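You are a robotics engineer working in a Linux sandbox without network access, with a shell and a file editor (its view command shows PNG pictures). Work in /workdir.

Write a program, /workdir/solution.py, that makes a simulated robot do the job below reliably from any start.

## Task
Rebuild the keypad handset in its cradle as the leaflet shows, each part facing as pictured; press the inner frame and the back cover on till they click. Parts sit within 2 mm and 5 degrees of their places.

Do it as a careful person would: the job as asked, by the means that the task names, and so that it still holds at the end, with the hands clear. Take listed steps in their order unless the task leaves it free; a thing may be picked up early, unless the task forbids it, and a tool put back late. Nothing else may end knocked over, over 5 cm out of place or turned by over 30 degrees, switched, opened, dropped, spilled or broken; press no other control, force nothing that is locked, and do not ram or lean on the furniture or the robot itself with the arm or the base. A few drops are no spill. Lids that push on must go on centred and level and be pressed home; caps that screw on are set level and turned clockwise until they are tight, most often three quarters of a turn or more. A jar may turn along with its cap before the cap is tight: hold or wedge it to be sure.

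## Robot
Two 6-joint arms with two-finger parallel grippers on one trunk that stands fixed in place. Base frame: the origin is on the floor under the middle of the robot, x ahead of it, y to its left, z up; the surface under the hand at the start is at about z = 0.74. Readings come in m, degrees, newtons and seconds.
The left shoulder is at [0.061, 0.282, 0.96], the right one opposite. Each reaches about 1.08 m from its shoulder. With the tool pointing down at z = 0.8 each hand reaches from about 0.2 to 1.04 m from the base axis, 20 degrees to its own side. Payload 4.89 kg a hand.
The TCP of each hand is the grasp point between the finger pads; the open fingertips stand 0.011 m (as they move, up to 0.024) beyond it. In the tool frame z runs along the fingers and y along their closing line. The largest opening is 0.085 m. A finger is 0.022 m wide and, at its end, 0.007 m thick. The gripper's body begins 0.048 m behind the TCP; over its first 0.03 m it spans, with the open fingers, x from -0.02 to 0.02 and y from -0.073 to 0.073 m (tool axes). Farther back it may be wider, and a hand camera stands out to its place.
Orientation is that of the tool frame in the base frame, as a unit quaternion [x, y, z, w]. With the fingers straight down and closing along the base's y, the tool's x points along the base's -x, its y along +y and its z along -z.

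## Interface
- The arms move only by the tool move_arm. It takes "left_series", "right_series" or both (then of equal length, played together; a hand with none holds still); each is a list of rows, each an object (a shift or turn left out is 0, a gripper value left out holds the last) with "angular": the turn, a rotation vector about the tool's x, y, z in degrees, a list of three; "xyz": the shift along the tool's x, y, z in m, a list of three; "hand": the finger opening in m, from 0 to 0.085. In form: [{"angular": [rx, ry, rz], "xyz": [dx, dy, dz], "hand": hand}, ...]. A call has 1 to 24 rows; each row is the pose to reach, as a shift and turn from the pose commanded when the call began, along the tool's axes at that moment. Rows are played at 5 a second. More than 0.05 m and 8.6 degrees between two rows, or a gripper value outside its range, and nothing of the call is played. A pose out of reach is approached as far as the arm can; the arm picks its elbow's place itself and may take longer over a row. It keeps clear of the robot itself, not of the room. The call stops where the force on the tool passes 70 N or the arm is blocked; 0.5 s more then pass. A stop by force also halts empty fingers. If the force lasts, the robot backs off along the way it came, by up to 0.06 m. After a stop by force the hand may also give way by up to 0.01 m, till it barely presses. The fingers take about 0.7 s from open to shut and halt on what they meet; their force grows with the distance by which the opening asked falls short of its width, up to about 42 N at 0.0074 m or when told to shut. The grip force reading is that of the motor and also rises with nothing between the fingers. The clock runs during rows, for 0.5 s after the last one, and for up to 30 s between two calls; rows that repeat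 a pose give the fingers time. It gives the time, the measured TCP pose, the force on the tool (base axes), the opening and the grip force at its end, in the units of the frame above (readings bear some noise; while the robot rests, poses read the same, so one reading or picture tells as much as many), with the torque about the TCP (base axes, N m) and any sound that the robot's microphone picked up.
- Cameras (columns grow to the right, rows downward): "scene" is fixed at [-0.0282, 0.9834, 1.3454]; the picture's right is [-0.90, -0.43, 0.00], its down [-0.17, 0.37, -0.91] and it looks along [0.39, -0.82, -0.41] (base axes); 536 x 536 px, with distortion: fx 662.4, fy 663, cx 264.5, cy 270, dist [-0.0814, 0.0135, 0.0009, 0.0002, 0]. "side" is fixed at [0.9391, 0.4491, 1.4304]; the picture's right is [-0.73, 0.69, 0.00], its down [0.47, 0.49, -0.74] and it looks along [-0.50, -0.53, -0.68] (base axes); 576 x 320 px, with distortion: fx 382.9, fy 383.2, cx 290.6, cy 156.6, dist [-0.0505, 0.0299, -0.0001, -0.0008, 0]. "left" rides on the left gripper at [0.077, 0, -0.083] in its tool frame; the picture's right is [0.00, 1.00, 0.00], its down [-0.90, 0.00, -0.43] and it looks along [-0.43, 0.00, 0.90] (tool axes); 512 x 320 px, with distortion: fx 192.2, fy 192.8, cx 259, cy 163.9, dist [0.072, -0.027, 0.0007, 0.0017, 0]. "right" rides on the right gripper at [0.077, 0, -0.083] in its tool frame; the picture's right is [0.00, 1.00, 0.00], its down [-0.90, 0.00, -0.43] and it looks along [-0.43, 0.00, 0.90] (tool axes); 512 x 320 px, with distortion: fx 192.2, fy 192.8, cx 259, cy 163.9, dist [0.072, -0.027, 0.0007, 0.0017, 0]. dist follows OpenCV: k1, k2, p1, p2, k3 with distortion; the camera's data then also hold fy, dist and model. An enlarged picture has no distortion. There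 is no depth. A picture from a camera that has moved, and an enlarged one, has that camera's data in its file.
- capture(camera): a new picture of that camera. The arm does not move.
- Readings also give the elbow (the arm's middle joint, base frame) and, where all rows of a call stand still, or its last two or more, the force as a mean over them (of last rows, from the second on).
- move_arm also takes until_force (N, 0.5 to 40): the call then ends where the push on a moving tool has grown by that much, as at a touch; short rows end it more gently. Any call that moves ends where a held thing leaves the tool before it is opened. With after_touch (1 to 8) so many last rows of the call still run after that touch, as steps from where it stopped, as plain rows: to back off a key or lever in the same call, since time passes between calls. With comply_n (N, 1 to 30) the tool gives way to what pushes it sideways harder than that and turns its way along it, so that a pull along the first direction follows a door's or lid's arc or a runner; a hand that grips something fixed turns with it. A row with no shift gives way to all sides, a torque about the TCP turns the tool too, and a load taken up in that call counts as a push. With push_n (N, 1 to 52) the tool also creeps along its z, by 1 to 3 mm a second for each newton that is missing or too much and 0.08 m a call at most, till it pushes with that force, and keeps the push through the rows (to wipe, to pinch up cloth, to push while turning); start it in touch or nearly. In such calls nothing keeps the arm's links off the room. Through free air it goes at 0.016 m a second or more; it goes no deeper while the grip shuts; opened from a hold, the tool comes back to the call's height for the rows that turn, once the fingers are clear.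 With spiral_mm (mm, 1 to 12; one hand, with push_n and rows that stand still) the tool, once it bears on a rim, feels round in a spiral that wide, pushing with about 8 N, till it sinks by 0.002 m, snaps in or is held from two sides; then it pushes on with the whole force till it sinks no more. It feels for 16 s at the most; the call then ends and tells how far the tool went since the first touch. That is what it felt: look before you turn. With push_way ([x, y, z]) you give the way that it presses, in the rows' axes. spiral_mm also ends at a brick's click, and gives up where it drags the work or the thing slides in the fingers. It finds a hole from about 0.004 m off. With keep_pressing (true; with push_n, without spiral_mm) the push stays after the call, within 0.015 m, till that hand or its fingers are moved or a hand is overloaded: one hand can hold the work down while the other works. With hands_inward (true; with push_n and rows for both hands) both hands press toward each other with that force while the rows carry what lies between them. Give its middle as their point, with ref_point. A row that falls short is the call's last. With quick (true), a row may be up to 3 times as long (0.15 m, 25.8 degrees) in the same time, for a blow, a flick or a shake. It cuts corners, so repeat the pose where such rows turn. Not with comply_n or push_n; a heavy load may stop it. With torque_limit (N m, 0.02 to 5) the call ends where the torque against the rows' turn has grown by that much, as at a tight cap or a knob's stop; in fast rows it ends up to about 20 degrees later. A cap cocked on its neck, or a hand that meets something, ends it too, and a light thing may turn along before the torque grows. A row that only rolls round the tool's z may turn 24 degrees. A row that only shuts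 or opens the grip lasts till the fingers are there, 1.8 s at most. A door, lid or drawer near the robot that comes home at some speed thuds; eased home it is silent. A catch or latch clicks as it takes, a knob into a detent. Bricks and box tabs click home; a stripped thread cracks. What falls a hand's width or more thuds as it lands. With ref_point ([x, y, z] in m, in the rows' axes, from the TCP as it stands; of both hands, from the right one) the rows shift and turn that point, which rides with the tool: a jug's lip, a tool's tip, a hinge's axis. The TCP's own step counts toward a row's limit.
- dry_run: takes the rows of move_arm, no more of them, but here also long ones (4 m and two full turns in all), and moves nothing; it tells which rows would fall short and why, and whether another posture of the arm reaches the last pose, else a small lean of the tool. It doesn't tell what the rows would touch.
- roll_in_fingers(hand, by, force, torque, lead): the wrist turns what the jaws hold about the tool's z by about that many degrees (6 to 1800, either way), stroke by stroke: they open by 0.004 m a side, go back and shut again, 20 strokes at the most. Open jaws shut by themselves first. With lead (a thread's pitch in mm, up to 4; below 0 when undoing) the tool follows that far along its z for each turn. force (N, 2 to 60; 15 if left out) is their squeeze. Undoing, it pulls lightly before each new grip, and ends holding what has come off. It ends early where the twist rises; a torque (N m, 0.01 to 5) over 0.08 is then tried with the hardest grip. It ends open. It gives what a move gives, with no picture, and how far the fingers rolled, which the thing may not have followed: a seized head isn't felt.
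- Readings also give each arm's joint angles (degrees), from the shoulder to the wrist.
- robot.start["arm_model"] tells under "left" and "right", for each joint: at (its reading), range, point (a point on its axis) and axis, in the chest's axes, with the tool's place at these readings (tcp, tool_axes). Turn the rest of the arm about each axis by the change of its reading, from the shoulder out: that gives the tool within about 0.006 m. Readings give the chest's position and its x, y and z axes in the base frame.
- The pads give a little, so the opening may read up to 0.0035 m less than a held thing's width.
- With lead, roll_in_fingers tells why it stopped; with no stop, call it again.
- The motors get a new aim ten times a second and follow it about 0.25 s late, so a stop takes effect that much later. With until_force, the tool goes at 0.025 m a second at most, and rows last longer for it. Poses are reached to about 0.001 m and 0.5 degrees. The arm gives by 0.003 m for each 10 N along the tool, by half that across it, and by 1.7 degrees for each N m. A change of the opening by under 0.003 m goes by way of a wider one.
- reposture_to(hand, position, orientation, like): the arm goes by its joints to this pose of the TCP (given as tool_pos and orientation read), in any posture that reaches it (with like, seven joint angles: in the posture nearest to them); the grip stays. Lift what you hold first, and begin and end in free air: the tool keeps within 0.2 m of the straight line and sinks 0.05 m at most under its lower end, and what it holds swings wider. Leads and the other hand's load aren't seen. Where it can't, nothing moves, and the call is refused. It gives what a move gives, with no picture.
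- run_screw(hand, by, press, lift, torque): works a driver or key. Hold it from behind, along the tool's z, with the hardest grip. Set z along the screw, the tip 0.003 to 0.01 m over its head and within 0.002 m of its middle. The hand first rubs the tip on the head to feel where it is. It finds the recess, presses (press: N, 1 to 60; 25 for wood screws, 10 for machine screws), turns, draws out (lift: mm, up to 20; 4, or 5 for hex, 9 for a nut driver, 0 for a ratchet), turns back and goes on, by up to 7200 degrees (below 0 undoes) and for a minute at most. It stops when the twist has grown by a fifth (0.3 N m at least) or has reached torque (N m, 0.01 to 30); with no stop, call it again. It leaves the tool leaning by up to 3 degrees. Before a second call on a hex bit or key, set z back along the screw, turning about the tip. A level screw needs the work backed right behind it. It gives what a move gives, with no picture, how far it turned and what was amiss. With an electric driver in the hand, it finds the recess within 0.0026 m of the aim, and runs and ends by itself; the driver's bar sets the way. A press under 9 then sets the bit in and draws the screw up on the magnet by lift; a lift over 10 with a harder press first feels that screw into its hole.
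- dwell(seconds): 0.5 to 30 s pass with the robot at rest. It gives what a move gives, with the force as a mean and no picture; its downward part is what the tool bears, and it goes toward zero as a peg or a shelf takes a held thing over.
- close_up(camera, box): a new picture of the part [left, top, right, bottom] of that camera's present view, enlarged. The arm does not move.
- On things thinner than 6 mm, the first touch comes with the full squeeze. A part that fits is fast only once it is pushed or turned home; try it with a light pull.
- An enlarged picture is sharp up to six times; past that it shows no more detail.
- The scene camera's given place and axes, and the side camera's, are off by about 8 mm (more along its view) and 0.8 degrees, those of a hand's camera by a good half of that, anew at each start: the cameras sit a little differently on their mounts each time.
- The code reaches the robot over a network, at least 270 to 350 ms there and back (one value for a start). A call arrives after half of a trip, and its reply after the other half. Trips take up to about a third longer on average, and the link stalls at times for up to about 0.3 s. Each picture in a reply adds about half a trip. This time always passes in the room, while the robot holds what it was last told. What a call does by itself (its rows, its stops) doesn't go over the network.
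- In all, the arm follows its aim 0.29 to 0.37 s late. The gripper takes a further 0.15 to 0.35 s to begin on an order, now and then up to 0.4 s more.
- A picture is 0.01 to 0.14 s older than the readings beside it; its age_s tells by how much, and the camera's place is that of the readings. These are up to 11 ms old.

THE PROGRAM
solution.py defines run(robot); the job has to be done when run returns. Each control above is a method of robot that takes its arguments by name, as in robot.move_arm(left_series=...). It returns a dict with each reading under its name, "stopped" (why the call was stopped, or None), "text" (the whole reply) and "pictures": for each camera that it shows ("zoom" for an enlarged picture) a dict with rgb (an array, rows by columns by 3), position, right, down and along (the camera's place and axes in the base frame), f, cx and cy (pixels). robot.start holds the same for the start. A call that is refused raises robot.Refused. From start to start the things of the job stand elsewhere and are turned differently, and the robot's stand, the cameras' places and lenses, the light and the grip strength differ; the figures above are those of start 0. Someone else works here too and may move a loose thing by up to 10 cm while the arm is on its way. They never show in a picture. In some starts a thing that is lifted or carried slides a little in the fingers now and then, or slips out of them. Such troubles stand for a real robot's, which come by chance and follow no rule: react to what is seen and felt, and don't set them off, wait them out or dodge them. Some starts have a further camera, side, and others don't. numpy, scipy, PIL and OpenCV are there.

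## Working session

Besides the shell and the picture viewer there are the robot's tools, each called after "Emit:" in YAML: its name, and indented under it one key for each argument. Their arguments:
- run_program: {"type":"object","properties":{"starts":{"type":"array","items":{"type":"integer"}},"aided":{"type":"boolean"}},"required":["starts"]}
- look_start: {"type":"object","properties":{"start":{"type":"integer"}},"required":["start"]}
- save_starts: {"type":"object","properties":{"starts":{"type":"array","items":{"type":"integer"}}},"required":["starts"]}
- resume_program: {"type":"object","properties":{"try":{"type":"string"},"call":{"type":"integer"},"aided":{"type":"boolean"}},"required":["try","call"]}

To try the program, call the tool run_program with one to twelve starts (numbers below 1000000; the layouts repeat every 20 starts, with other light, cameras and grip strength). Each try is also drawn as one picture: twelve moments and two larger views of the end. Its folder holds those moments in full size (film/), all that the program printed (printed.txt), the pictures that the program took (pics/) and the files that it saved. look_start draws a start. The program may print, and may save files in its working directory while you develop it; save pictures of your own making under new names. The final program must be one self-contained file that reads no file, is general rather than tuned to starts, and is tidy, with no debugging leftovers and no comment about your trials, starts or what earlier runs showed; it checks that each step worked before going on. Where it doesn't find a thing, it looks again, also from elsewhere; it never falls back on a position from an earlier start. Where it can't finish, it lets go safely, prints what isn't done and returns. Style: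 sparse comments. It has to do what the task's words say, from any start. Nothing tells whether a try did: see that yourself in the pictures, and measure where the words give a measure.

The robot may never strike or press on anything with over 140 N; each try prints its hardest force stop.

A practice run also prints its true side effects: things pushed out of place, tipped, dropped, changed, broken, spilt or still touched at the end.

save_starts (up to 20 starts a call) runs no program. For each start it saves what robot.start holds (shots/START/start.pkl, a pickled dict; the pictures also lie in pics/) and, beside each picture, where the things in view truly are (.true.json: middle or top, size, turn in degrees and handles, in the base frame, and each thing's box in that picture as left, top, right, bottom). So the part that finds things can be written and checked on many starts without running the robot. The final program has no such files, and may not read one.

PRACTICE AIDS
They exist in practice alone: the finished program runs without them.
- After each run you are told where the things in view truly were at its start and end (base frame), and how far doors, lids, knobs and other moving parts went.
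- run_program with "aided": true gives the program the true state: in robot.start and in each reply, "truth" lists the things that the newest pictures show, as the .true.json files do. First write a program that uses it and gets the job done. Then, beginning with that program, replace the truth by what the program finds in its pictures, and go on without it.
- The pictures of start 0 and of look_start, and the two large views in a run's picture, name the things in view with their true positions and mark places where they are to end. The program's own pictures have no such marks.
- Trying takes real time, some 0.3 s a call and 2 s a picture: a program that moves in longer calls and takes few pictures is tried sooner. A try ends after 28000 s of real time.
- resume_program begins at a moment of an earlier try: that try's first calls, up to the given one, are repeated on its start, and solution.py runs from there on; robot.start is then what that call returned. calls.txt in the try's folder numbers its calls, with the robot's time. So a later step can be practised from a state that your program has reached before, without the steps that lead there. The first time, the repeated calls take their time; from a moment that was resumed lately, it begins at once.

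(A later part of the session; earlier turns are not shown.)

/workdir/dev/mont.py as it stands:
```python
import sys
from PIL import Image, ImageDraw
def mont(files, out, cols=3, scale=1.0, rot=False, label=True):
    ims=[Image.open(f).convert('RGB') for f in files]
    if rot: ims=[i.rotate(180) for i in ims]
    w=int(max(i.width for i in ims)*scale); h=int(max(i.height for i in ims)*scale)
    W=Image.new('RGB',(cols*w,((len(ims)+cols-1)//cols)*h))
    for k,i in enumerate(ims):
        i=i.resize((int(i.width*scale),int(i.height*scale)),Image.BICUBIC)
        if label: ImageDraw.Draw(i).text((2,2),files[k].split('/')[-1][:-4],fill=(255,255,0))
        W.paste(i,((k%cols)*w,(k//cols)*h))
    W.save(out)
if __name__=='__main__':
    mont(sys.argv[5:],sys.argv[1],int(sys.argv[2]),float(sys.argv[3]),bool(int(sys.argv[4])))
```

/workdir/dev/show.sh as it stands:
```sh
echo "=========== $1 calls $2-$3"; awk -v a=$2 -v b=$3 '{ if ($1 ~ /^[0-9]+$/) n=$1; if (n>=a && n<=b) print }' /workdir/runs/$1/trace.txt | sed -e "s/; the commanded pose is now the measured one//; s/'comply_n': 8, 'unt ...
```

Emit:
run_program:
  starts: [48,49,50,51,52,53,54,55,56,57,58,59]
  aided: true

```text
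start 48: the program ran to its end; ended at 792 s after 465 calls; force stops 0; side effects: none; picture: runs/035_start48/film.png
truly, at the start (base frame, m): white keypad middle [0.463, 0.145, 0.756], turned -90.0 degrees; silver display middle [0.563, 0.145, 0.756], turned -90.0 degrees; small black earpiece middle [0.588, 0.215, 0.756], turned -90.0 degrees; green main board middle [0.513, 0.295, 0.756], turned -90.0 degrees; square phone camera middle [0.513, 0.215, 0.758], turned -90.0 degrees; round vibration motor middle [0.438, 0.215, 0.757], turned -90.0 degrees; gold loudspeaker middle [0.593, -0.12, 0.757], turned -90.0 degrees; orange sim card middle [0.528, -0.12, 0.755], turned -90.0 degrees; yellow battery middle [0.443, -0.12, 0.758], turned -90.0 degrees; grey inner frame middle [0.513, -0.045, 0.759], turned -90.0 degrees; blue back cover middle [0.471, -0.262, 0.755], turned 38.0 degrees; blue front shell middle [0.513, 0.05, 0.767], turned -90.0 degrees; aluminium cradle middle [0.513, 0.05, 0.757], turned -90.0 degrees; green work board middle [0.513, 0.05, 0.747], turned -90.0 degrees; keypad phone leaflet middle [0.784, 0.011, 0.873], turned -90.0 degrees
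truly, at the end (base frame, m): white keypad middle [0.487, 0.05, 0.765], turned -90.0 degrees; silver display middle [0.532, 0.05, 0.765], turned -90.0 degrees; small black earpiece middle [0.561, 0.05, 0.765], turned -90.0 degrees; green main board middle [0.513, 0.05, 0.768], turned -90.0 degrees; square phone camera middle [0.56, 0.05, 0.772], turned -89.0 degrees; round vibration motor middle [0.545, 0.05, 0.77], turned -90.0 degrees; gold loudspeaker middle [0.47, 0.05, 0.772], turned -90.0 degrees; orange sim card middle [0.509, 0.049, 0.77], turned -90.0 degrees; yellow battery middle [0.508, 0.05, 0.774], turned -90.0 degrees; grey inner frame middle [0.513, 0.05, 0.772], turned -90.0 degrees; blue back cover middle [0.513, 0.05, 0.771], turned -90.0 degrees

start 49: the program ran to its end; ended at 793 s after 457 calls; force stops 0; side effects: none; picture: runs/035_start49/film.png
truly, at the start (base frame, m): white keypad middle [0.463, 0.095, 0.756], turned -90.0 degrees; silver display middle [0.563, 0.095, 0.756], turned -90.0 degrees; small black earpiece middle [0.588, 0.165, 0.756], turned -90.0 degrees; green main board middle [0.513, 0.245, 0.756], turned -90.0 degrees; square phone camera middle [0.513, 0.165, 0.758], turned -90.0 degrees; round vibration motor middle [0.438, 0.165, 0.757], turned -90.0 degrees; gold loudspeaker middle [0.593, -0.17, 0.757], turned -90.0 degrees; orange sim card middle [0.528, -0.17, 0.755], turned -90.0 degrees; yellow battery middle [0.443, -0.17, 0.758], turned -90.0 degrees; grey inner frame middle [0.513, -0.095, 0.759], turned -90.0 degrees; blue back cover middle [0.479, -0.284, 0.755], turned -14.0 degrees; blue front shell middle [0.513, 0.0, 0.767], turned -90.0 degrees; aluminium cradle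 middle [0.513, 0.0, 0.757], turned -90.0 degrees; green work board middle [0.513, 0.0, 0.747], turned -90.0 degrees; keypad phone leaflet middle [0.809, 0.005, 0.873], turned -87.0 degrees
truly, at the end (base frame, m): white keypad middle [0.487, 0.0, 0.765], turned -90.0 degrees; silver display middle [0.533, 0.0, 0.765], turned -90.0 degrees; small black earpiece middle [0.562, 0.0, 0.765], turned -90.0 degrees; green main board middle [0.513, 0.0, 0.768], turned -90.0 degrees; square phone camera middle [0.56, 0.0, 0.772], turned -91.0 degrees; round vibration motor middle [0.546, 0.0, 0.77], turned -91.0 degrees; gold loudspeaker middle [0.47, 0.0, 0.772], turned -90.0 degrees; orange sim card middle [0.508, 0.0, 0.77], turned -90.0 degrees; yellow battery middle [0.508, 0.0, 0.774], turned -90.0 degrees; grey inner frame middle [0.513, 0.0, 0.772], turned -90.0 degrees; blue back cover middle [0.513, 0.0, 0.771], turned -90.0 degrees

start 50: the program ran to its end; ended at 789 s after 453 calls; force stops 0; side effects: none; picture: runs/035_start50/film.png
truly, at the start (base frame, m): white keypad middle [0.463, 0.145, 0.756], turned -90.0 degrees; silver display middle [0.563, 0.145, 0.756], turned -90.0 degrees; small black earpiece middle [0.588, 0.215, 0.756], turned -90.0 degrees; green main board middle [0.513, 0.295, 0.756], turned -90.0 degrees; square phone camera middle [0.513, 0.215, 0.758], turned -90.0 degrees; round vibration motor middle [0.438, 0.215, 0.757], turned -90.0 degrees; gold loudspeaker middle [0.593, -0.12, 0.757], turned -90.0 degrees; orange sim card middle [0.528, -0.12, 0.755], turned -90.0 degrees; yellow battery middle [0.443, -0.12, 0.758], turned -90.0 degrees; grey inner frame middle [0.513, -0.045,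 0.759], turned -90.0 degrees; blue back cover middle [0.631, -0.201, 0.755], turned -1.0 degrees; blue front shell middle [0.513, 0.05, 0.767], turned -90.0 degrees; aluminium cradle middle [0.513, 0.05, 0.757], turned -90.0 degrees; keypad phone leaflet middle [0.811, 0.006, 0.873], turned -93.0 degrees; green work board middle [0.513, 0.05, 0.747], turned -90.0 degrees
truly, at the end (base frame, m): white keypad middle [0.487, 0.049, 0.765], turned -90.0 degrees; silver display middle [0.533, 0.05, 0.765], turned -90.0 degrees; small black earpiece middle [0.561, 0.049, 0.765], turned -90.0 degrees; green main board middle [0.513, 0.05, 0.768], turned -90.0 degrees; square phone camera middle [0.561, 0.049, 0.772], turned -90.0 degrees; round vibration motor middle [0.546, 0.049, 0.77], turned -91.0 degrees; gold loudspeaker middle [0.47, 0.049, 0.772], turned -90.0 degrees; orange sim card middle [0.509, 0.05, 0.77], turned -90.0 degrees; yellow battery middle [0.509, 0.049, 0.774], turned -90.0 degrees; grey inner frame middle [0.513, 0.05, 0.772], turned -90.0 degrees; blue back cover middle [0.513, 0.05, 0.771], turned -90.0 degrees

start 51: the program ran to its end; ended at 2030 s after 1020 calls; force stops 0; side effects: none; picture: runs/035_start51/film.png
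truly, at the start (base frame, m): white keypad middle [0.363, 0.095, 0.756], turned -90.0 degrees; silver display middle [0.463, 0.095, 0.756], turned -90.0 degrees; small black earpiece middle [0.488, 0.165, 0.756], turned -90.0 degrees; green main board middle [0.413, 0.245, 0.756], turned -90.0 degrees; square phone camera middle [0.413, 0.165, 0.758], turned -90.0 degrees; round vibration motor middle [0.338, 0.165, 0.757], turned -90.0 degrees; gold loudspeaker middle [0.493, -0.17, 0.757], turned -90.0 degrees; orange sim card middle [0.428, -0.17, 0.755], turned -90.0 degrees; yellow battery middle [0.343, -0.17, 0.758], turned -90.0 degrees; grey inner frame middle [0.413, -0.095, 0.759], turned -90.0 degrees; blue back cover middle [0.507, -0.272, 0.755], turned 146.0 degrees; keypad phone leaflet middle [0.703, 0.046, 0.873], turned -93.0 degrees
truly, at the end (base frame, m): white keypad middle [0.363, 0.095, 0.756], turned -90.0 degrees; silver display middle [0.463, 0.095, 0.756], turned -90.0 degrees; small black earpiece middle [0.462, 0.0, 0.766], turned -88.0 degrees; green main board middle [0.413, 0.245, 0.756], turned -90.0 degrees; square phone camera middle [0.413, 0.165, 0.758], turned -90.0 degrees; round vibration motor middle [0.338, 0.165, 0.757], turned -90.0 degrees; gold loudspeaker middle [0.493, -0.17, 0.757], turned -90.0 degrees; orange sim card middle [0.428, -0.17, 0.755], turned -90.0 degrees; yellow battery middle [0.343, -0.17, 0.758], turned -90.0 degrees; grey inner frame middle [0.413, -0.095, 0.759], turned -90.0 degrees; blue back cover middle [0.507, -0.272, 0.755], turned 146.0 degrees; keypad phone leaflet middle [0.703, 0.046, 0.873], turned -93.0 degrees
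Stopped: the earpiece could not be brought into its place. Not fitted: earpiece, display, keypad, main board, vibration motor, camera, inner frame, loudspeaker, SIM card, battery, back cover.

start 52: the program ran to its end; ended at 764 s after 433 calls; force stops 0; side effects: none; picture: runs/035_start52/film.png
truly, at the start (base frame, m): white keypad middle [0.363, 0.145, 0.756], turned -90.0 degrees; silver display middle [0.463, 0.145, 0.756], turned -90.0 degrees; small black earpiece middle [0.488, 0.215, 0.756], turned -90.0 degrees; green main board middle [0.413, 0.295, 0.756], turned -90.0 degrees; square phone camera middle [0.413, 0.215, 0.758], turned -90.0 degrees; round vibration motor middle [0.338, 0.215, 0.757], turned -90.0 degrees; gold loudspeaker middle [0.493, -0.12, 0.757], turned -90.0 degrees; orange sim card middle [0.428, -0.12, 0.755], turned -90.0 degrees; yellow battery middle [0.343, -0.12, 0.758], turned -90.0 degrees; grey inner frame middle [0.413, -0.045, 0.759], turned -90.0 degrees; blue back cover middle [0.401, -0.283, 0.753], turned 53.0 degrees; keypad phone leaflet middle [0.7, 0.051, 0.873], turned -87.0 degrees; blue front shell middle [0.413, 0.05, 0.767], turned -90.0 degrees; aluminium cradle middle [0.413, 0.05, 0.757], turned -90.0 degrees; green work board middle [0.413, 0.05, 0.747], turned -90.0 degrees; yellow spares carton middle [0.917, -0.422, 0.815], turned -86.0 degrees
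truly, at the end (base frame, m): white keypad middle [0.388, 0.05, 0.765], turned -90.0 degrees; silver display middle [0.433, 0.051, 0.765], turned -90.0 degrees; green main board middle [0.414, 0.05, 0.768], turned -90.0 degrees; square phone camera middle [0.461, 0.051, 0.772], turned -91.0 degrees; gold loudspeaker middle [0.371, 0.05, 0.772], turned -91.0 degrees; orange sim card middle [0.409, 0.05, 0.77], turned -90.0 degrees; yellow battery middle [0.409, 0.05, 0.774], turned -90.0 degrees; grey inner frame middle [0.414, 0.05, 0.772], turned -90.0 degrees; blue back cover middle [0.414, 0.05, 0.771], turned -90.0 degrees

start 53: the program ran to its end; ended at 796 s after 462 calls; force stops 0; side effects: none; picture: runs/035_start53/film.png
truly, at the start (base frame, m): white keypad middle [0.363, 0.145, 0.756], turned -90.0 degrees; silver display middle [0.463, 0.145, 0.756], turned -90.0 degrees; small black earpiece middle [0.488, 0.215, 0.756], turned -90.0 degrees; green main board middle [0.413, 0.295, 0.756], turned -90.0 degrees; square phone camera middle [0.413, 0.215, 0.758], turned -90.0 degrees; round vibration motor middle [0.338, 0.215, 0.757], turned -90.0 degrees; gold loudspeaker middle [0.493, -0.12, 0.757], turned -90.0 degrees; orange sim card middle [0.428, -0.12, 0.755], turned -90.0 degrees; yellow battery middle [0.343, -0.12, 0.758], turned -90.0 degrees; grey inner frame middle [0.413, -0.045, 0.759], turned -90.0 degrees; blue back cover middle [0.393, -0.265, 0.755], turned -161.0 degrees; keypad phone leaflet middle [0.707, 0.07, 0.873], turned -82.0 degrees; blue front shell middle [0.413, 0.05, 0.767], turned -90.0 degrees; aluminium cradle middle [0.413, 0.05, 0.757], turned -90.0 degrees; green work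 board middle [0.413, 0.05, 0.747], turned -90.0 degrees; yellow spares carton middle [0.917, -0.422, 0.815], turned -86.0 degrees
truly, at the end (base frame, m): white keypad middle [0.387, 0.05, 0.765], turned -89.0 degrees; silver display middle [0.433, 0.051, 0.765], turned -89.0 degrees; small black earpiece middle [0.461, 0.051, 0.765], turned -89.0 degrees; green main board middle [0.413, 0.05, 0.768], turned -90.0 degrees; square phone camera middle [0.46, 0.05, 0.772], turned -90.0 degrees; gold loudspeaker middle [0.37, 0.05, 0.772], turned -90.0 degrees; yellow battery middle [0.409, 0.05, 0.774], turned -90.0 degrees; grey inner frame middle [0.413, 0.05, 0.772], turned -90.0 degrees; blue back cover middle [0.413, 0.05, 0.771], turned -90.0 degrees

start 54: the program ran to its end; ended at 764 s after 440 calls; force stops 0; side effects: none; picture: runs/035_start54/film.png
truly, at the start (base frame, m): white keypad middle [0.363, 0.145, 0.756], turned -90.0 degrees; silver display middle [0.463, 0.145, 0.756], turned -90.0 degrees; small black earpiece middle [0.488, 0.215, 0.756], turned -90.0 degrees; green main board middle [0.413, 0.295, 0.756], turned -90.0 degrees; square phone camera middle [0.413, 0.215, 0.758], turned -90.0 degrees; round vibration motor middle [0.338, 0.215, 0.757], turned -90.0 degrees; gold loudspeaker middle [0.493, -0.12, 0.757], turned -90.0 degrees; orange sim card middle [0.428, -0.12, 0.755], turned -90.0 degrees; yellow battery middle [0.343, -0.12, 0.758], turned -90.0 degrees; grey inner frame middle [0.413, -0.045, 0.759], turned -90.0 degrees; blue back cover middle [0.433, -0.228, 0.755], turned 87.0 degrees; keypad phone leaflet middle [0.697, 0.037, 0.873], turned -83.0 degrees; blue front shell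 middle [0.413, 0.05, 0.767], turned -90.0 degrees; aluminium cradle middle [0.413, 0.05, 0.757], turned -90.0 degrees; green work board middle [0.413, 0.05, 0.747], turned -90.0 degrees
truly, at the end (base frame, m): white keypad middle [0.387, 0.051, 0.765], turned -90.0 degrees; silver display middle [0.432, 0.05, 0.765], turned -90.0 degrees; small black earpiece middle [0.462, 0.051, 0.765], turned -88.0 degrees; green main board middle [0.413, 0.051, 0.768], turned -90.0 degrees; square phone camera middle [0.46, 0.051, 0.772], turned -91.0 degrees; gold loudspeaker middle [0.37, 0.051, 0.772], turned -90.0 degrees; orange sim card middle [0.409, 0.051, 0.77], turned -90.0 degrees; yellow battery middle [0.409, 0.051, 0.774], turned -90.0 degrees; grey inner frame middle [0.413, 0.051, 0.772], turned -90.0 degrees; blue back cover middle [0.413, 0.051, 0.771], turned -90.0 degrees

start 55: the program ran to its end; ended at 1384 s after 653 calls; force stops 0; side effects: none; picture: runs/035_start55/film.png
truly, at the start (base frame, m): white keypad middle [0.363, 0.145, 0.756], turned -90.0 degrees; silver display middle [0.463, 0.145, 0.756], turned -90.0 degrees; small black earpiece middle [0.488, 0.215, 0.756], turned -90.0 degrees; green main board middle [0.413, 0.295, 0.756], turned -90.0 degrees; square phone camera middle [0.413, 0.215, 0.758], turned -90.0 degrees; round vibration motor middle [0.338, 0.215, 0.757], turned -90.0 degrees; gold loudspeaker middle [0.493, -0.12, 0.757], turned -90.0 degrees; orange sim card middle [0.428, -0.12, 0.755], turned -90.0 degrees; yellow battery middle [0.343, -0.12, 0.758], turned -90.0 degrees; grey inner frame middle [0.413, -0.045, 0.759], turned -90.0 degrees; blue back cover middle [0.375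, -0.228, 0.755], turned 91.0 degrees; keypad phone leaflet middle [0.711, 0.059, 0.873], turned -86.0 degrees; blue front shell middle [0.413, 0.05, 0.767], turned -90.0 degrees; aluminium cradle middle [0.413, 0.05, 0.757], turned -90.0 degrees; green work board middle [0.413, 0.05, 0.747], turned -90.0 degrees
truly, at the end (base frame, m): white keypad middle [0.388, 0.05, 0.765], turned -90.0 degrees; silver display middle [0.433, 0.05, 0.765], turned -90.0 degrees; green main board middle [0.414, 0.051, 0.768], turned -90.0 degrees; square phone camera middle [0.461, 0.051, 0.772], turned -90.0 degrees; gold loudspeaker middle [0.37, 0.05, 0.772], turned -90.0 degrees; orange sim card middle [0.409, 0.05, 0.77], turned -91.0 degrees; yellow battery middle [0.409, 0.05, 0.774], turned -90.0 degrees; grey inner frame middle [0.414, 0.05, 0.772], turned -90.0 degrees; blue back cover middle [0.414, 0.05, 0.771], turned -90.0 degrees

start 56: the program ran to its end; ended at 727 s after 429 calls; force stops 0; side effects: none; picture: runs/035_start56/film.png
truly, at the start (base frame, m): white keypad middle [0.363, 0.145, 0.756], turned -90.0 degrees; silver display middle [0.463, 0.145, 0.756], turned -90.0 degrees; small black earpiece middle [0.488, 0.215, 0.756], turned -90.0 degrees; green main board middle [0.413, 0.295, 0.756], turned -90.0 degrees; square phone camera middle [0.413, 0.215, 0.758], turned -90.0 degrees; round vibration motor middle [0.338, 0.215, 0.757], turned -90.0 degrees; gold loudspeaker middle [0.493, -0.12, 0.757], turned -90.0 degrees; orange sim card middle [0.428, -0.12, 0.755], turned -90.0 degrees; yellow battery middle [0.343, -0.12, 0.758], turned -90.0 degrees; grey inner frame middle [0.413, -0.045, 0.759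], turned -90.0 degrees; blue back cover middle [0.453, -0.221, 0.755], turned -83.0 degrees; keypad phone leaflet middle [0.677, 0.012, 0.873], turned -92.0 degrees; blue front shell middle [0.413, 0.05, 0.767], turned -90.0 degrees; aluminium cradle middle [0.413, 0.05, 0.757], turned -90.0 degrees; green work board middle [0.413, 0.05, 0.747], turned -90.0 degrees
truly, at the end (base frame, m): white keypad middle [0.387, 0.05, 0.765], turned -90.0 degrees; silver display middle [0.433, 0.05, 0.765], turned -90.0 degrees; small black earpiece middle [0.462, 0.05, 0.765], turned -91.0 degrees; green main board middle [0.413, 0.051, 0.768], turned -90.0 degrees; square phone camera middle [0.461, 0.051, 0.772], turned -90.0 degrees; round vibration motor middle [0.446, 0.051, 0.77], turned -90.0 degrees; gold loudspeaker middle [0.37, 0.05, 0.772], turned -90.0 degrees; orange sim card middle [0.409, 0.05, 0.77], turned -90.0 degrees; yellow battery middle [0.409, 0.05, 0.774], turned -89.0 degrees; grey inner frame middle [0.414, 0.05, 0.772], turned -90.0 degrees; blue back cover middle [0.414, 0.05, 0.771], turned -90.0 degrees; keypad phone leaflet middle [0.677, 0.012, 0.873], turned -92.0 degrees

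start 57: the program ran to its end; ended at 764 s after 447 calls; force stops 0; side effects: none; picture: runs/035_start57/film.png
truly, at the start (base frame, m): white keypad middle [0.413, 0.145, 0.756], turned -90.0 degrees; silver display middle [0.513, 0.145, 0.756], turned -90.0 degrees; small black earpiece middle [0.538, 0.215, 0.756], turned -90.0 degrees; green main board middle [0.463, 0.295, 0.756], turned -90.0 degrees; square phone camera middle [0.463, 0.215, 0.758], turned -90.0 degrees; round vibration motor middle [0.388, 0.215, 0.757], turned -90.0 degrees; gold loudspeaker middle [0.543, -0.12, 0.757], turned -90.0 degrees; orange sim card middle [0.478, -0.12, 0.755], turned -90.0 degrees; yellow battery middle [0.393, -0.12, 0.758], turned -90.0 degrees; grey inner frame middle [0.463, -0.045, 0.759], turned -90.0 degrees; blue back cover middle [0.42, -0.242, 0.755], turned -53.0 degrees; keypad phone leaflet middle [0.739, -0.026, 0.873], turned -94.0 degrees; blue front shell middle [0.463, 0.05, 0.767], turned -90.0 degrees; aluminium cradle middle [0.463, 0.05, 0.757], turned -90.0 degrees; green work board middle [0.463, 0.05, 0.747], turned -90.0 degrees
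truly, at the end (base frame, m): white keypad middle [0.438, 0.05, 0.765], turned -90.0 degrees; silver display middle [0.483, 0.05, 0.765], turned -90.0 degrees; small black earpiece middle [0.512, 0.05, 0.765], turned -90.0 degrees; green main board middle [0.464, 0.05, 0.768], turned -90.0 degrees; square phone camera middle [0.511, 0.05, 0.772], turned -91.0 degrees; gold loudspeaker middle [0.421, 0.05, 0.772], turned -89.0 degrees; orange sim card middle [0.459, 0.05, 0.77], turned -90.0 degrees; yellow battery middle [0.459, 0.05, 0.774], turned -89.0 degrees; grey inner frame middle [0.464, 0.05, 0.772], turned -90.0 degrees; blue back cover middle [0.464, 0.05, 0.771], turned -90.0 degrees; keypad phone leaflet middle [0.739, -0.026, 0.873], turned -94.0 degrees

start 58: the program ran to its end; ended at 729 s after 438 calls; force stops 0; side effects: none; picture: runs/035_start58/film.png
truly, at the start (base frame, m): white keypad middle [0.413, 0.145, 0.756], turned -90.0 degrees; silver display middle [0.513, 0.145, 0.756], turned -90.0 degrees; small black earpiece middle [0.538, 0.215, 0.756], turned -90.0 degrees; green main board middle [0.463, 0.295, 0.756], turned -90.0 degrees; square phone camera middle [0.463, 0.215, 0.758], turned -90.0 degrees; round vibration motor middle [0.388, 0.215, 0.757], turned -90.0 degrees; gold loudspeaker middle [0.543, -0.12, 0.757], turned -90.0 degrees; orange sim card middle [0.478, -0.12, 0.755], turned -90.0 degrees; yellow battery middle [0.393, -0.12, 0.758], turned -90.0 degrees; grey inner frame middle [0.463, -0.045, 0.759], turned -90.0 degrees; blue back cover middle [0.394, -0.23, 0.755], turned -5.0 degrees; keypad phone leaflet middle [0.769, 0.013, 0.873], turned -80.0 degrees
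truly, at the end (base frame, m): white keypad middle [0.438, 0.05, 0.765], turned -90.0 degrees; silver display middle [0.483, 0.05, 0.765], turned -90.0 degrees; small black earpiece middle [0.512, 0.05, 0.765], turned -91.0 degrees; green main board middle [0.464, 0.049, 0.768], turned -90.0 degrees; square phone camera middle [0.511, 0.05, 0.772], turned -91.0 degrees; gold loudspeaker middle [0.42, 0.049, 0.772], turned -90.0 degrees; orange sim card middle [0.459, 0.05, 0.77], turned -90.0 degrees; yellow battery middle [0.459, 0.049, 0.774], turned -90.0 degrees; grey inner frame middle [0.464, 0.05, 0.772], turned -90.0 degrees; blue back cover middle [0.464, 0.05, 0.771], turned -90.0 degrees

start 59: the program ran to its end; ended at 753 s after 443 calls; force stops 0; side effects: none; picture: runs/035_start59/film.png
truly, at the start (base frame, m): white keypad middle [0.363, 0.145, 0.756], turned -90.0 degrees; silver display middle [0.463, 0.145, 0.756], turned -90.0 degrees; small black earpiece middle [0.488, 0.215, 0.756], turned -90.0 degrees; green main board middle [0.413, 0.295, 0.756], turned -90.0 degrees; square phone camera middle [0.413, 0.215, 0.758], turned -90.0 degrees; round vibration motor middle [0.338, 0.215, 0.757], turned -90.0 degrees; gold loudspeaker middle [0.493, -0.12, 0.757], turned -90.0 degrees; orange sim card middle [0.428, -0.12, 0.755], turned -90.0 degrees; yellow battery middle [0.343, -0.12, 0.758], turned -90.0 degrees; grey inner frame middle [0.413, -0.045, 0.759], turned -90.0 degrees; blue back cover middle [0.446, -0.206, 0.755], turned 37.0 degrees; keypad phone leaflet middle [0.713, 0.036, 0.873], turned -95.0 degrees; blue front shell middle [0.413, 0.05, 0.767], turned -90.0 degrees; aluminium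 cradle middle [0.413, 0.05, 0.757], turned -90.0 degrees; green work board middle [0.413, 0.05, 0.747], turned -90.0 degrees
truly, at the end (base frame, m): white keypad middle [0.387, 0.051, 0.765], turned -90.0 degrees; silver display middle [0.433, 0.051, 0.765], turned -90.0 degrees; small black earpiece middle [0.462, 0.051, 0.765], turned -90.0 degrees; green main board middle [0.414, 0.05, 0.768], turned -90.0 degrees; square phone camera middle [0.461, 0.05, 0.772], turned -90.0 degrees; gold loudspeaker middle [0.371, 0.05, 0.772], turned -90.0 degrees; orange sim card middle [0.409, 0.05, 0.77], turned -90.0 degrees; yellow battery middle [0.409, 0.05, 0.774], turned -90.0 degrees; grey inner frame middle [0.414, 0.05, 0.772], turned -90.0 degrees; blue back cover middle [0.414, 0.05, 0.771], turned -90.0 degrees
```

```bash
cd /workdir && python3 dev/digest.py 035 | cut -c1-420
```

```text
== 035_start48
   earpiec@46: RES(-2.0,0.3,t15,y-1) SHIFT RES(-0.1,0.1,t1,y-1) FEEL0.10
   back co@420: RES(0.1,-0.2,t0,y0) FEEL-0.10 RES(0.0,-0.3,t0,y0)
== 035_start49
   earpiec@46: RES(-2.0,0.5,t14,y-0) SHIFT RES(0.3,0.4,t1,y0) FEEL-0.10
   back co@417: RES(-0.5,-0.5,t0,y0) FEEL-0.10 RES(-0.2,-0.1,t1,y0)
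== 035_start50
   earpiec@45: RES(-2.2,0.3,t16,y-0) SHIFT RES(-0.1,-0.0,t1,y-0) FEEL0.20
   back co@412: RES(-0.3,-0.4,t1,y-0) FEEL0.10 RES(0.4,-0.8,t1,y-0)
== 035_start51
   earpiec@47: - - look look look look look look look look MISS@177[it was not found] - - look look look look look look look look MISS@261[it was not found] - - look look look look look look look look MISS@379[it was not found] - - look look look look look look look look MISS@496[it was not found] - - look look look look look look look look MISS@580[it was not found] - - look look look look look look look look MISS@7
== 035_start52
   back co@390: RES(0.2,-0.1,t0,y-0) FEEL0.15 RES(0.8,0.3,t0,y0)
== 035_start53
   earpiec@45: RES(-2.6,-0.0,t16,y2) SHIFT RES(0.2,-0.3,t0,y0) FEEL0.05
   back co@419: RES(-0.1,0.1,t1,y0) FEEL-0.05 RES(0.3,0.0,t1,y-0)
== 035_start54
   back co@399: RES(-0.4,-0.1,t1,y0) FEEL-0.15 RES(0.2,0.5,t1,y-0)
== 035_start55
   earpiec@44: SLID(-0.7,0.9,1.5) RES(-0.2,-0.5,t0,y0) FEEL-0.00
   inner f@257: MISS@269[it slipped out of the ] RES(1.7,-43.7,t28,y-0) RES(1.7,-43.8,t28,y-0) look LIES(414,6,759.4,t28) met met met SHOVE@305(-95,-0) - - look look LIES(320,-3,756.3,t20) g42/6N/d1.1 MISS@344[it slipped out of the ] - - look LIES(319,-6,755.5,t19) g44/10N/d0.9 MISS@372[it slipped out of the ] - - look LIES(318,-8,755.4,t18) g44/8N/d1.4 MISS@394[it slipped out of the ] - - look LIES(318,-11,748.1,t0)
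   back co@608: RES(-0.0,-0.3,t1,y0) FEEL-0.00 RES(0.5,0.2,t1,y-0)
== 035_start56
   back co@390: RES(-0.2,-0.2,t0,y-0) FEEL-0.10 RES(0.5,0.2,t0,y0)
== 035_start57
   back co@407: RES(-0.1,0.2,t0,y-0) FEEL-0.10 RES(-0.1,0.5,t0,y0)
== 035_start58
   back co@395: RES(-0.3,0.2,t0,y0) FEEL0.25 RES(0.7,-0.3,t0,y0)
== 035_start59
   back co@401: RES(-0.4,0.2,t1,y0) FEEL0.25 RES(0.6,0.4,t0,y-0)
```

```bash
cd /workdir; sh dev/show.sh 035_start51 46 75 | cut -c1-190 | grep -v close_up | head -50; grep "TRUE.*earp" runs/035_start51/trace.txt | head
```

```text
=========== 035_start51 calls 46-75
46 97.2 left 10 [  30.3   212.35 -129.85] [ 0.24 -0.03  0.02] 0.085 {} -> [427.7 213.2 957.7] [-0.6, 0.2, -0.5] 0.0851 0.1 []
48 102.7 left 8 [-104.14  -48.51  144.25] [ 0.01  0.12 -0.02] 0.07 {} -> [532.6 163.1 814.8] [0.7, -0.1, 0.3] 0.0701 0.0 []
50 104.9 left 4 [45.48  1.72  1.13] [-0.28 -0.06 -0.01] 0.07 {} -> [486.7 165.  813.6] [-0.5, 0.3, -0.7] 0.0701 0.1 []
52 108.9 left 12 [-1.3   0.24 -0.19] [-0.03 -0.26 90.02] 0.016 {} -> [488.3 164.5 813.8] [-0.9, 0.4, 0.4] 0.0164 0.1 []
53 110.5 left 3 [ 0.81 -0.19 25.26] [ 0.   -0.16 -0.17] 0.016 {} -> [488.2 164.9 788.3] [0.1, 0.0, 0.3] 0.0164 0.1 []
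55 112.7 left 4 [ 0.26 -0.05 12.03] [0. 0. 0.] None {C} -> [488.3 164.7 776.6] [-0.1, -0.5, 0.3] 0.0164 0.0 []
56 114.4 left 2 [0. 0. 0.] [0. 0. 0.] 0.005 {} -> [488.2 164.7 776.7] [0.2, 0.0, 0.2] 0.0081 7.3 []
      TRUE small black earpiece [488. 165. 757.] (-90.0, 0)
58 116.4 left 3 [ -0.16   0.09 -25.12] [0. 0. 0.] None {} -> [489.  165.2 801.8] [0.2, -0.6, 0.5] 0.0081 6.5 []
59 118.3 left 5 [-165.21  -28.48    0.73] [0.32 0.32 0.18] None {} -> [460.8  -1.6 802.4] [0.4, 0.4, -0.9] 0.0081 7.4 []
60 119.8 left 3 [1.47 0.22 5.67] [-0.32 -0.32  0.1 ] None {} -> [461.3   0.2 796.3] [0.4, 0.3, -0.3] 0.0081 7.3 []
      TRUE small black earpiece [461.   1. 776.] (-90.0, 0)
62 121.7 left 2 [-0.2  -0.26  5.4 ] [0. 0. 0.] None {C} -> [461.2  -0.  791.1] [0.2, 0.3, 0.3] 0.0081 6.8 []
63 123.4 left 2 [0. 0. 0.] [0. 0. 0.] 0.0126 {} -> [461.2  -0.  791.1] [-0.8, -0.5, 0.2] 0.0125 0.0 []
64 125.1 left 4 [ -0.05   0.08 -12.  ] [0. 0. 0.] None {C} -> [461.    0.2 802.7] [-0.3, 0.1, 0.4] 0.0125 0.0 []
65 126.3 left 1 [ -0.05   0.08 -11.08] [0. 0. 0.] None {} -> [460.8   0.5 813.1] [0.6, -0.2, 0.7] 0.0125 0.1 []
66 130.0 left 14 [-0.28  0.39 -0.68] [  0.13   0.51 -89.84] 0.07 {} -> [461.2  -0.2 814.6] [-0.5, -0.2, 0.0] 0.0699 0.0 []
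      TRUE small black earpiece [462.   0. 766.] (-88.0, 168)
68 132.2 left 4 [-44.96   0.6    0.59] [ 0.07 -0.17 -0.3 ] 0.07 {} -> [505.8  -0.8 812.5] [-0.2, -0.7, 0.4] 0.0699 0.1 []
70 136.5 left 4 [44.69  0.83 -1.14] [ 0.07 -0.18 -0.31] 0.07 {} -> [460.7  -0.8 814.6] [-0.8, -0.2, 0.2] 0.0699 0.1 []
72 138.8 left 4 [-45.5    0.69   0.77] [ 0.01 -0.01  0.21] 0.07 {} -> [505.7   2.  813.7] [-0.2, 0.4, 0.8] 0.0699 0.2 []
74 143.4 left 4 [ 48.02  -1.59 -15.21] [ 0.02 -0.02  0.22] 0.07 {} -> [457.5   0.8 827.7] [0.7, -0.9, 0.1] 0.0699 0.1 []
[47 v14 97s] ---- earpiece ((0.70 [487.13 164.79 754.88] 0) (0.44 [361.93 244.79 754.88] 150) (0.33 [347.53 112.39 754.88] 90))
[51 v16 105s] find earpiece 2 <[488.18 165.34 754.75] [ 0.14 -0.98  0.03]> 1.00 0.94
[51 v16 105s] LIES <[488.11 165.38 754.88] [ 0. -0.  0.]>
[54 v17 110s] before <[488.11 165.21 754.88] [ 0.   -0.   -0.03]> 1.00 True 8.00
[56 v17 114s] gripped 8.10 7.30 4.93
[57 v18 114s] load <[ 0.2 -0.3 -0. ] [ 0.    0.   -0.01]> 0.86 8.10
[61 v19 120s] in hand [-0.24  0.38  0.81] 0.83 0.82 8.10
[62 v19 122s] DROP <[0.36 0.29 5.88] [ 0.57 -0.4   0.18]> [461.55   0.51 769.66] [0.2 0.3 0.3] None
[62 v19 122s] down <[0.36 0.29 5.88] [ 0.57 -0.4   0.18]> [0.2 0.3 0.3] 0
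[69 v21 132s] find earpiece 2 <[477.81  -8.21 763.52] [ 0.32 -0.79 -0.27]> 0.39 0.26
[69 v21 132s] find earpiece 13 <[478.13   9.18 763.53] [25.65 -5.93  7.46]> 0.47 0.34
[69 v21 132s] RESULT earpiece None
[73 v23 139s] find earpiece 2 <[478.03  -6.45 763.38] [-0.15 -1.41  0.06]> 0.39 0.26
[73 v23 139s] find earpiece 13 <[478.2    9.17 763.36] [24.67 -3.91  7.35]> 0.45 0.34
[73 v23 139s] RESULT earpiece None
[75 v24 143s] track <[-0.05 -0.18 -0.  ] [ 0.   -0.   -0.04]> 1.00 [412.63   0.07 761.78]
      TRUE small black earpiece [488. 165. 756.] (-90.0, 0)
      TRUE small black earpiece [488. 165. 757.] (-90.0, 0)
      TRUE small black earpiece [461.   1. 776.] (-90.0, 0)
      TRUE small black earpiece [462.   0. 766.] (-88.0, 168)
```

```bash
cd /workdir && grep -n "RESULT" runs/035_start51/log.txt | head -2 | cut -c1-60; python3 dev/mont.py /tmp/m.png 3 1.0 0 runs/035_start51/v019.png runs/035_start51/v020.png runs/035_start51/v021.png runs/035_start51/v022.png runs/035_start51/v023.png runs/035_start48/v021.png; for s in 48 49 50 51 52 53 54 55 56 57 58 59; do echo $s $(grep -m1 DROP runs/035_start$s/log.txt | cut -d']' -f2-3 | cut -c1-60) $(grep -m1 "RESULT" runs/035_start$s/log.txt | cut -d']' -f2-3); done
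```

```text
28:[69 v21 132s] RESULT earpiece None
31:[73 v23 139s] RESULT earpiece None
48 DROP <[0.12 0.02 5.19] [ 0.27 0.08 -0.12 RESULT earpiece <[-1.99 0.29 1.65] [ 0.11 15.33 -0.65
49 DROP <[-0.26 0.09 5.65] [-0.03 -0.24 -0.04 RESULT earpiece <[-2.05 0.51 1.4 ] [-0.01 14.24 -0.05
50 DROP <[ 0.25 -0.04 5.94] [ 0.32 -0.16 -0.05 RESULT earpiece <[-2.21 0.26 1.01] [-0.01 16.01 -0.11
51 DROP <[0.36 0.29 5.88] [ 0.57 -0.4 0.18 RESULT earpiece None
52 DROP <[0.07 0.05 6.1 ] [0.56 0.08 0.06 RESULT earpiece <[0.21 0.24 0.35] [0.21 0.87 1.24
53 DROP <[-0.06 -0.16 5.35] [ 0.03 0.4 -0.02 RESULT earpiece <[-2.56 -0.04 1.85] [ 0.4 16.18 2.35
54 DROP <[-0.18 0.11 6.07] [ 0.26 -0.08 0.31 RESULT earpiece <[ 0.48 0.05 -0.51] [0.28 0.28 1.89
55 DROP <[-0.25 0.16 6.65] [-0.08 0.08 0.03 RESULT earpiece <[-0.18 -0.47 0.55] [0.37 0.26 0.34
56 DROP <[0.12 0.27 5.44] [ 0.02 0.16 -0. RESULT earpiece <[0.21 0.39 0.48] [ 0.05 0.02 -0.7
57 DROP <[ 0.08 -0.01 6.79] [ 0.32 0.57 -0.13 RESULT earpiece <[0.31 0.08 0.15] [0.55 1.35 0.79
58 DROP <[-0.29 -0.08 5.82] [0.13 0.24 0.07 RESULT earpiece <[0.34 0.4 0.49] [ 0.23 0.42 -0.66
59 DROP <[-0.17 0.3 5.47] [ 0.01 0.41 -0.03 RESULT earpiece <[0.21 0.02 0.62] [-0.36 0.17 -0.52
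```

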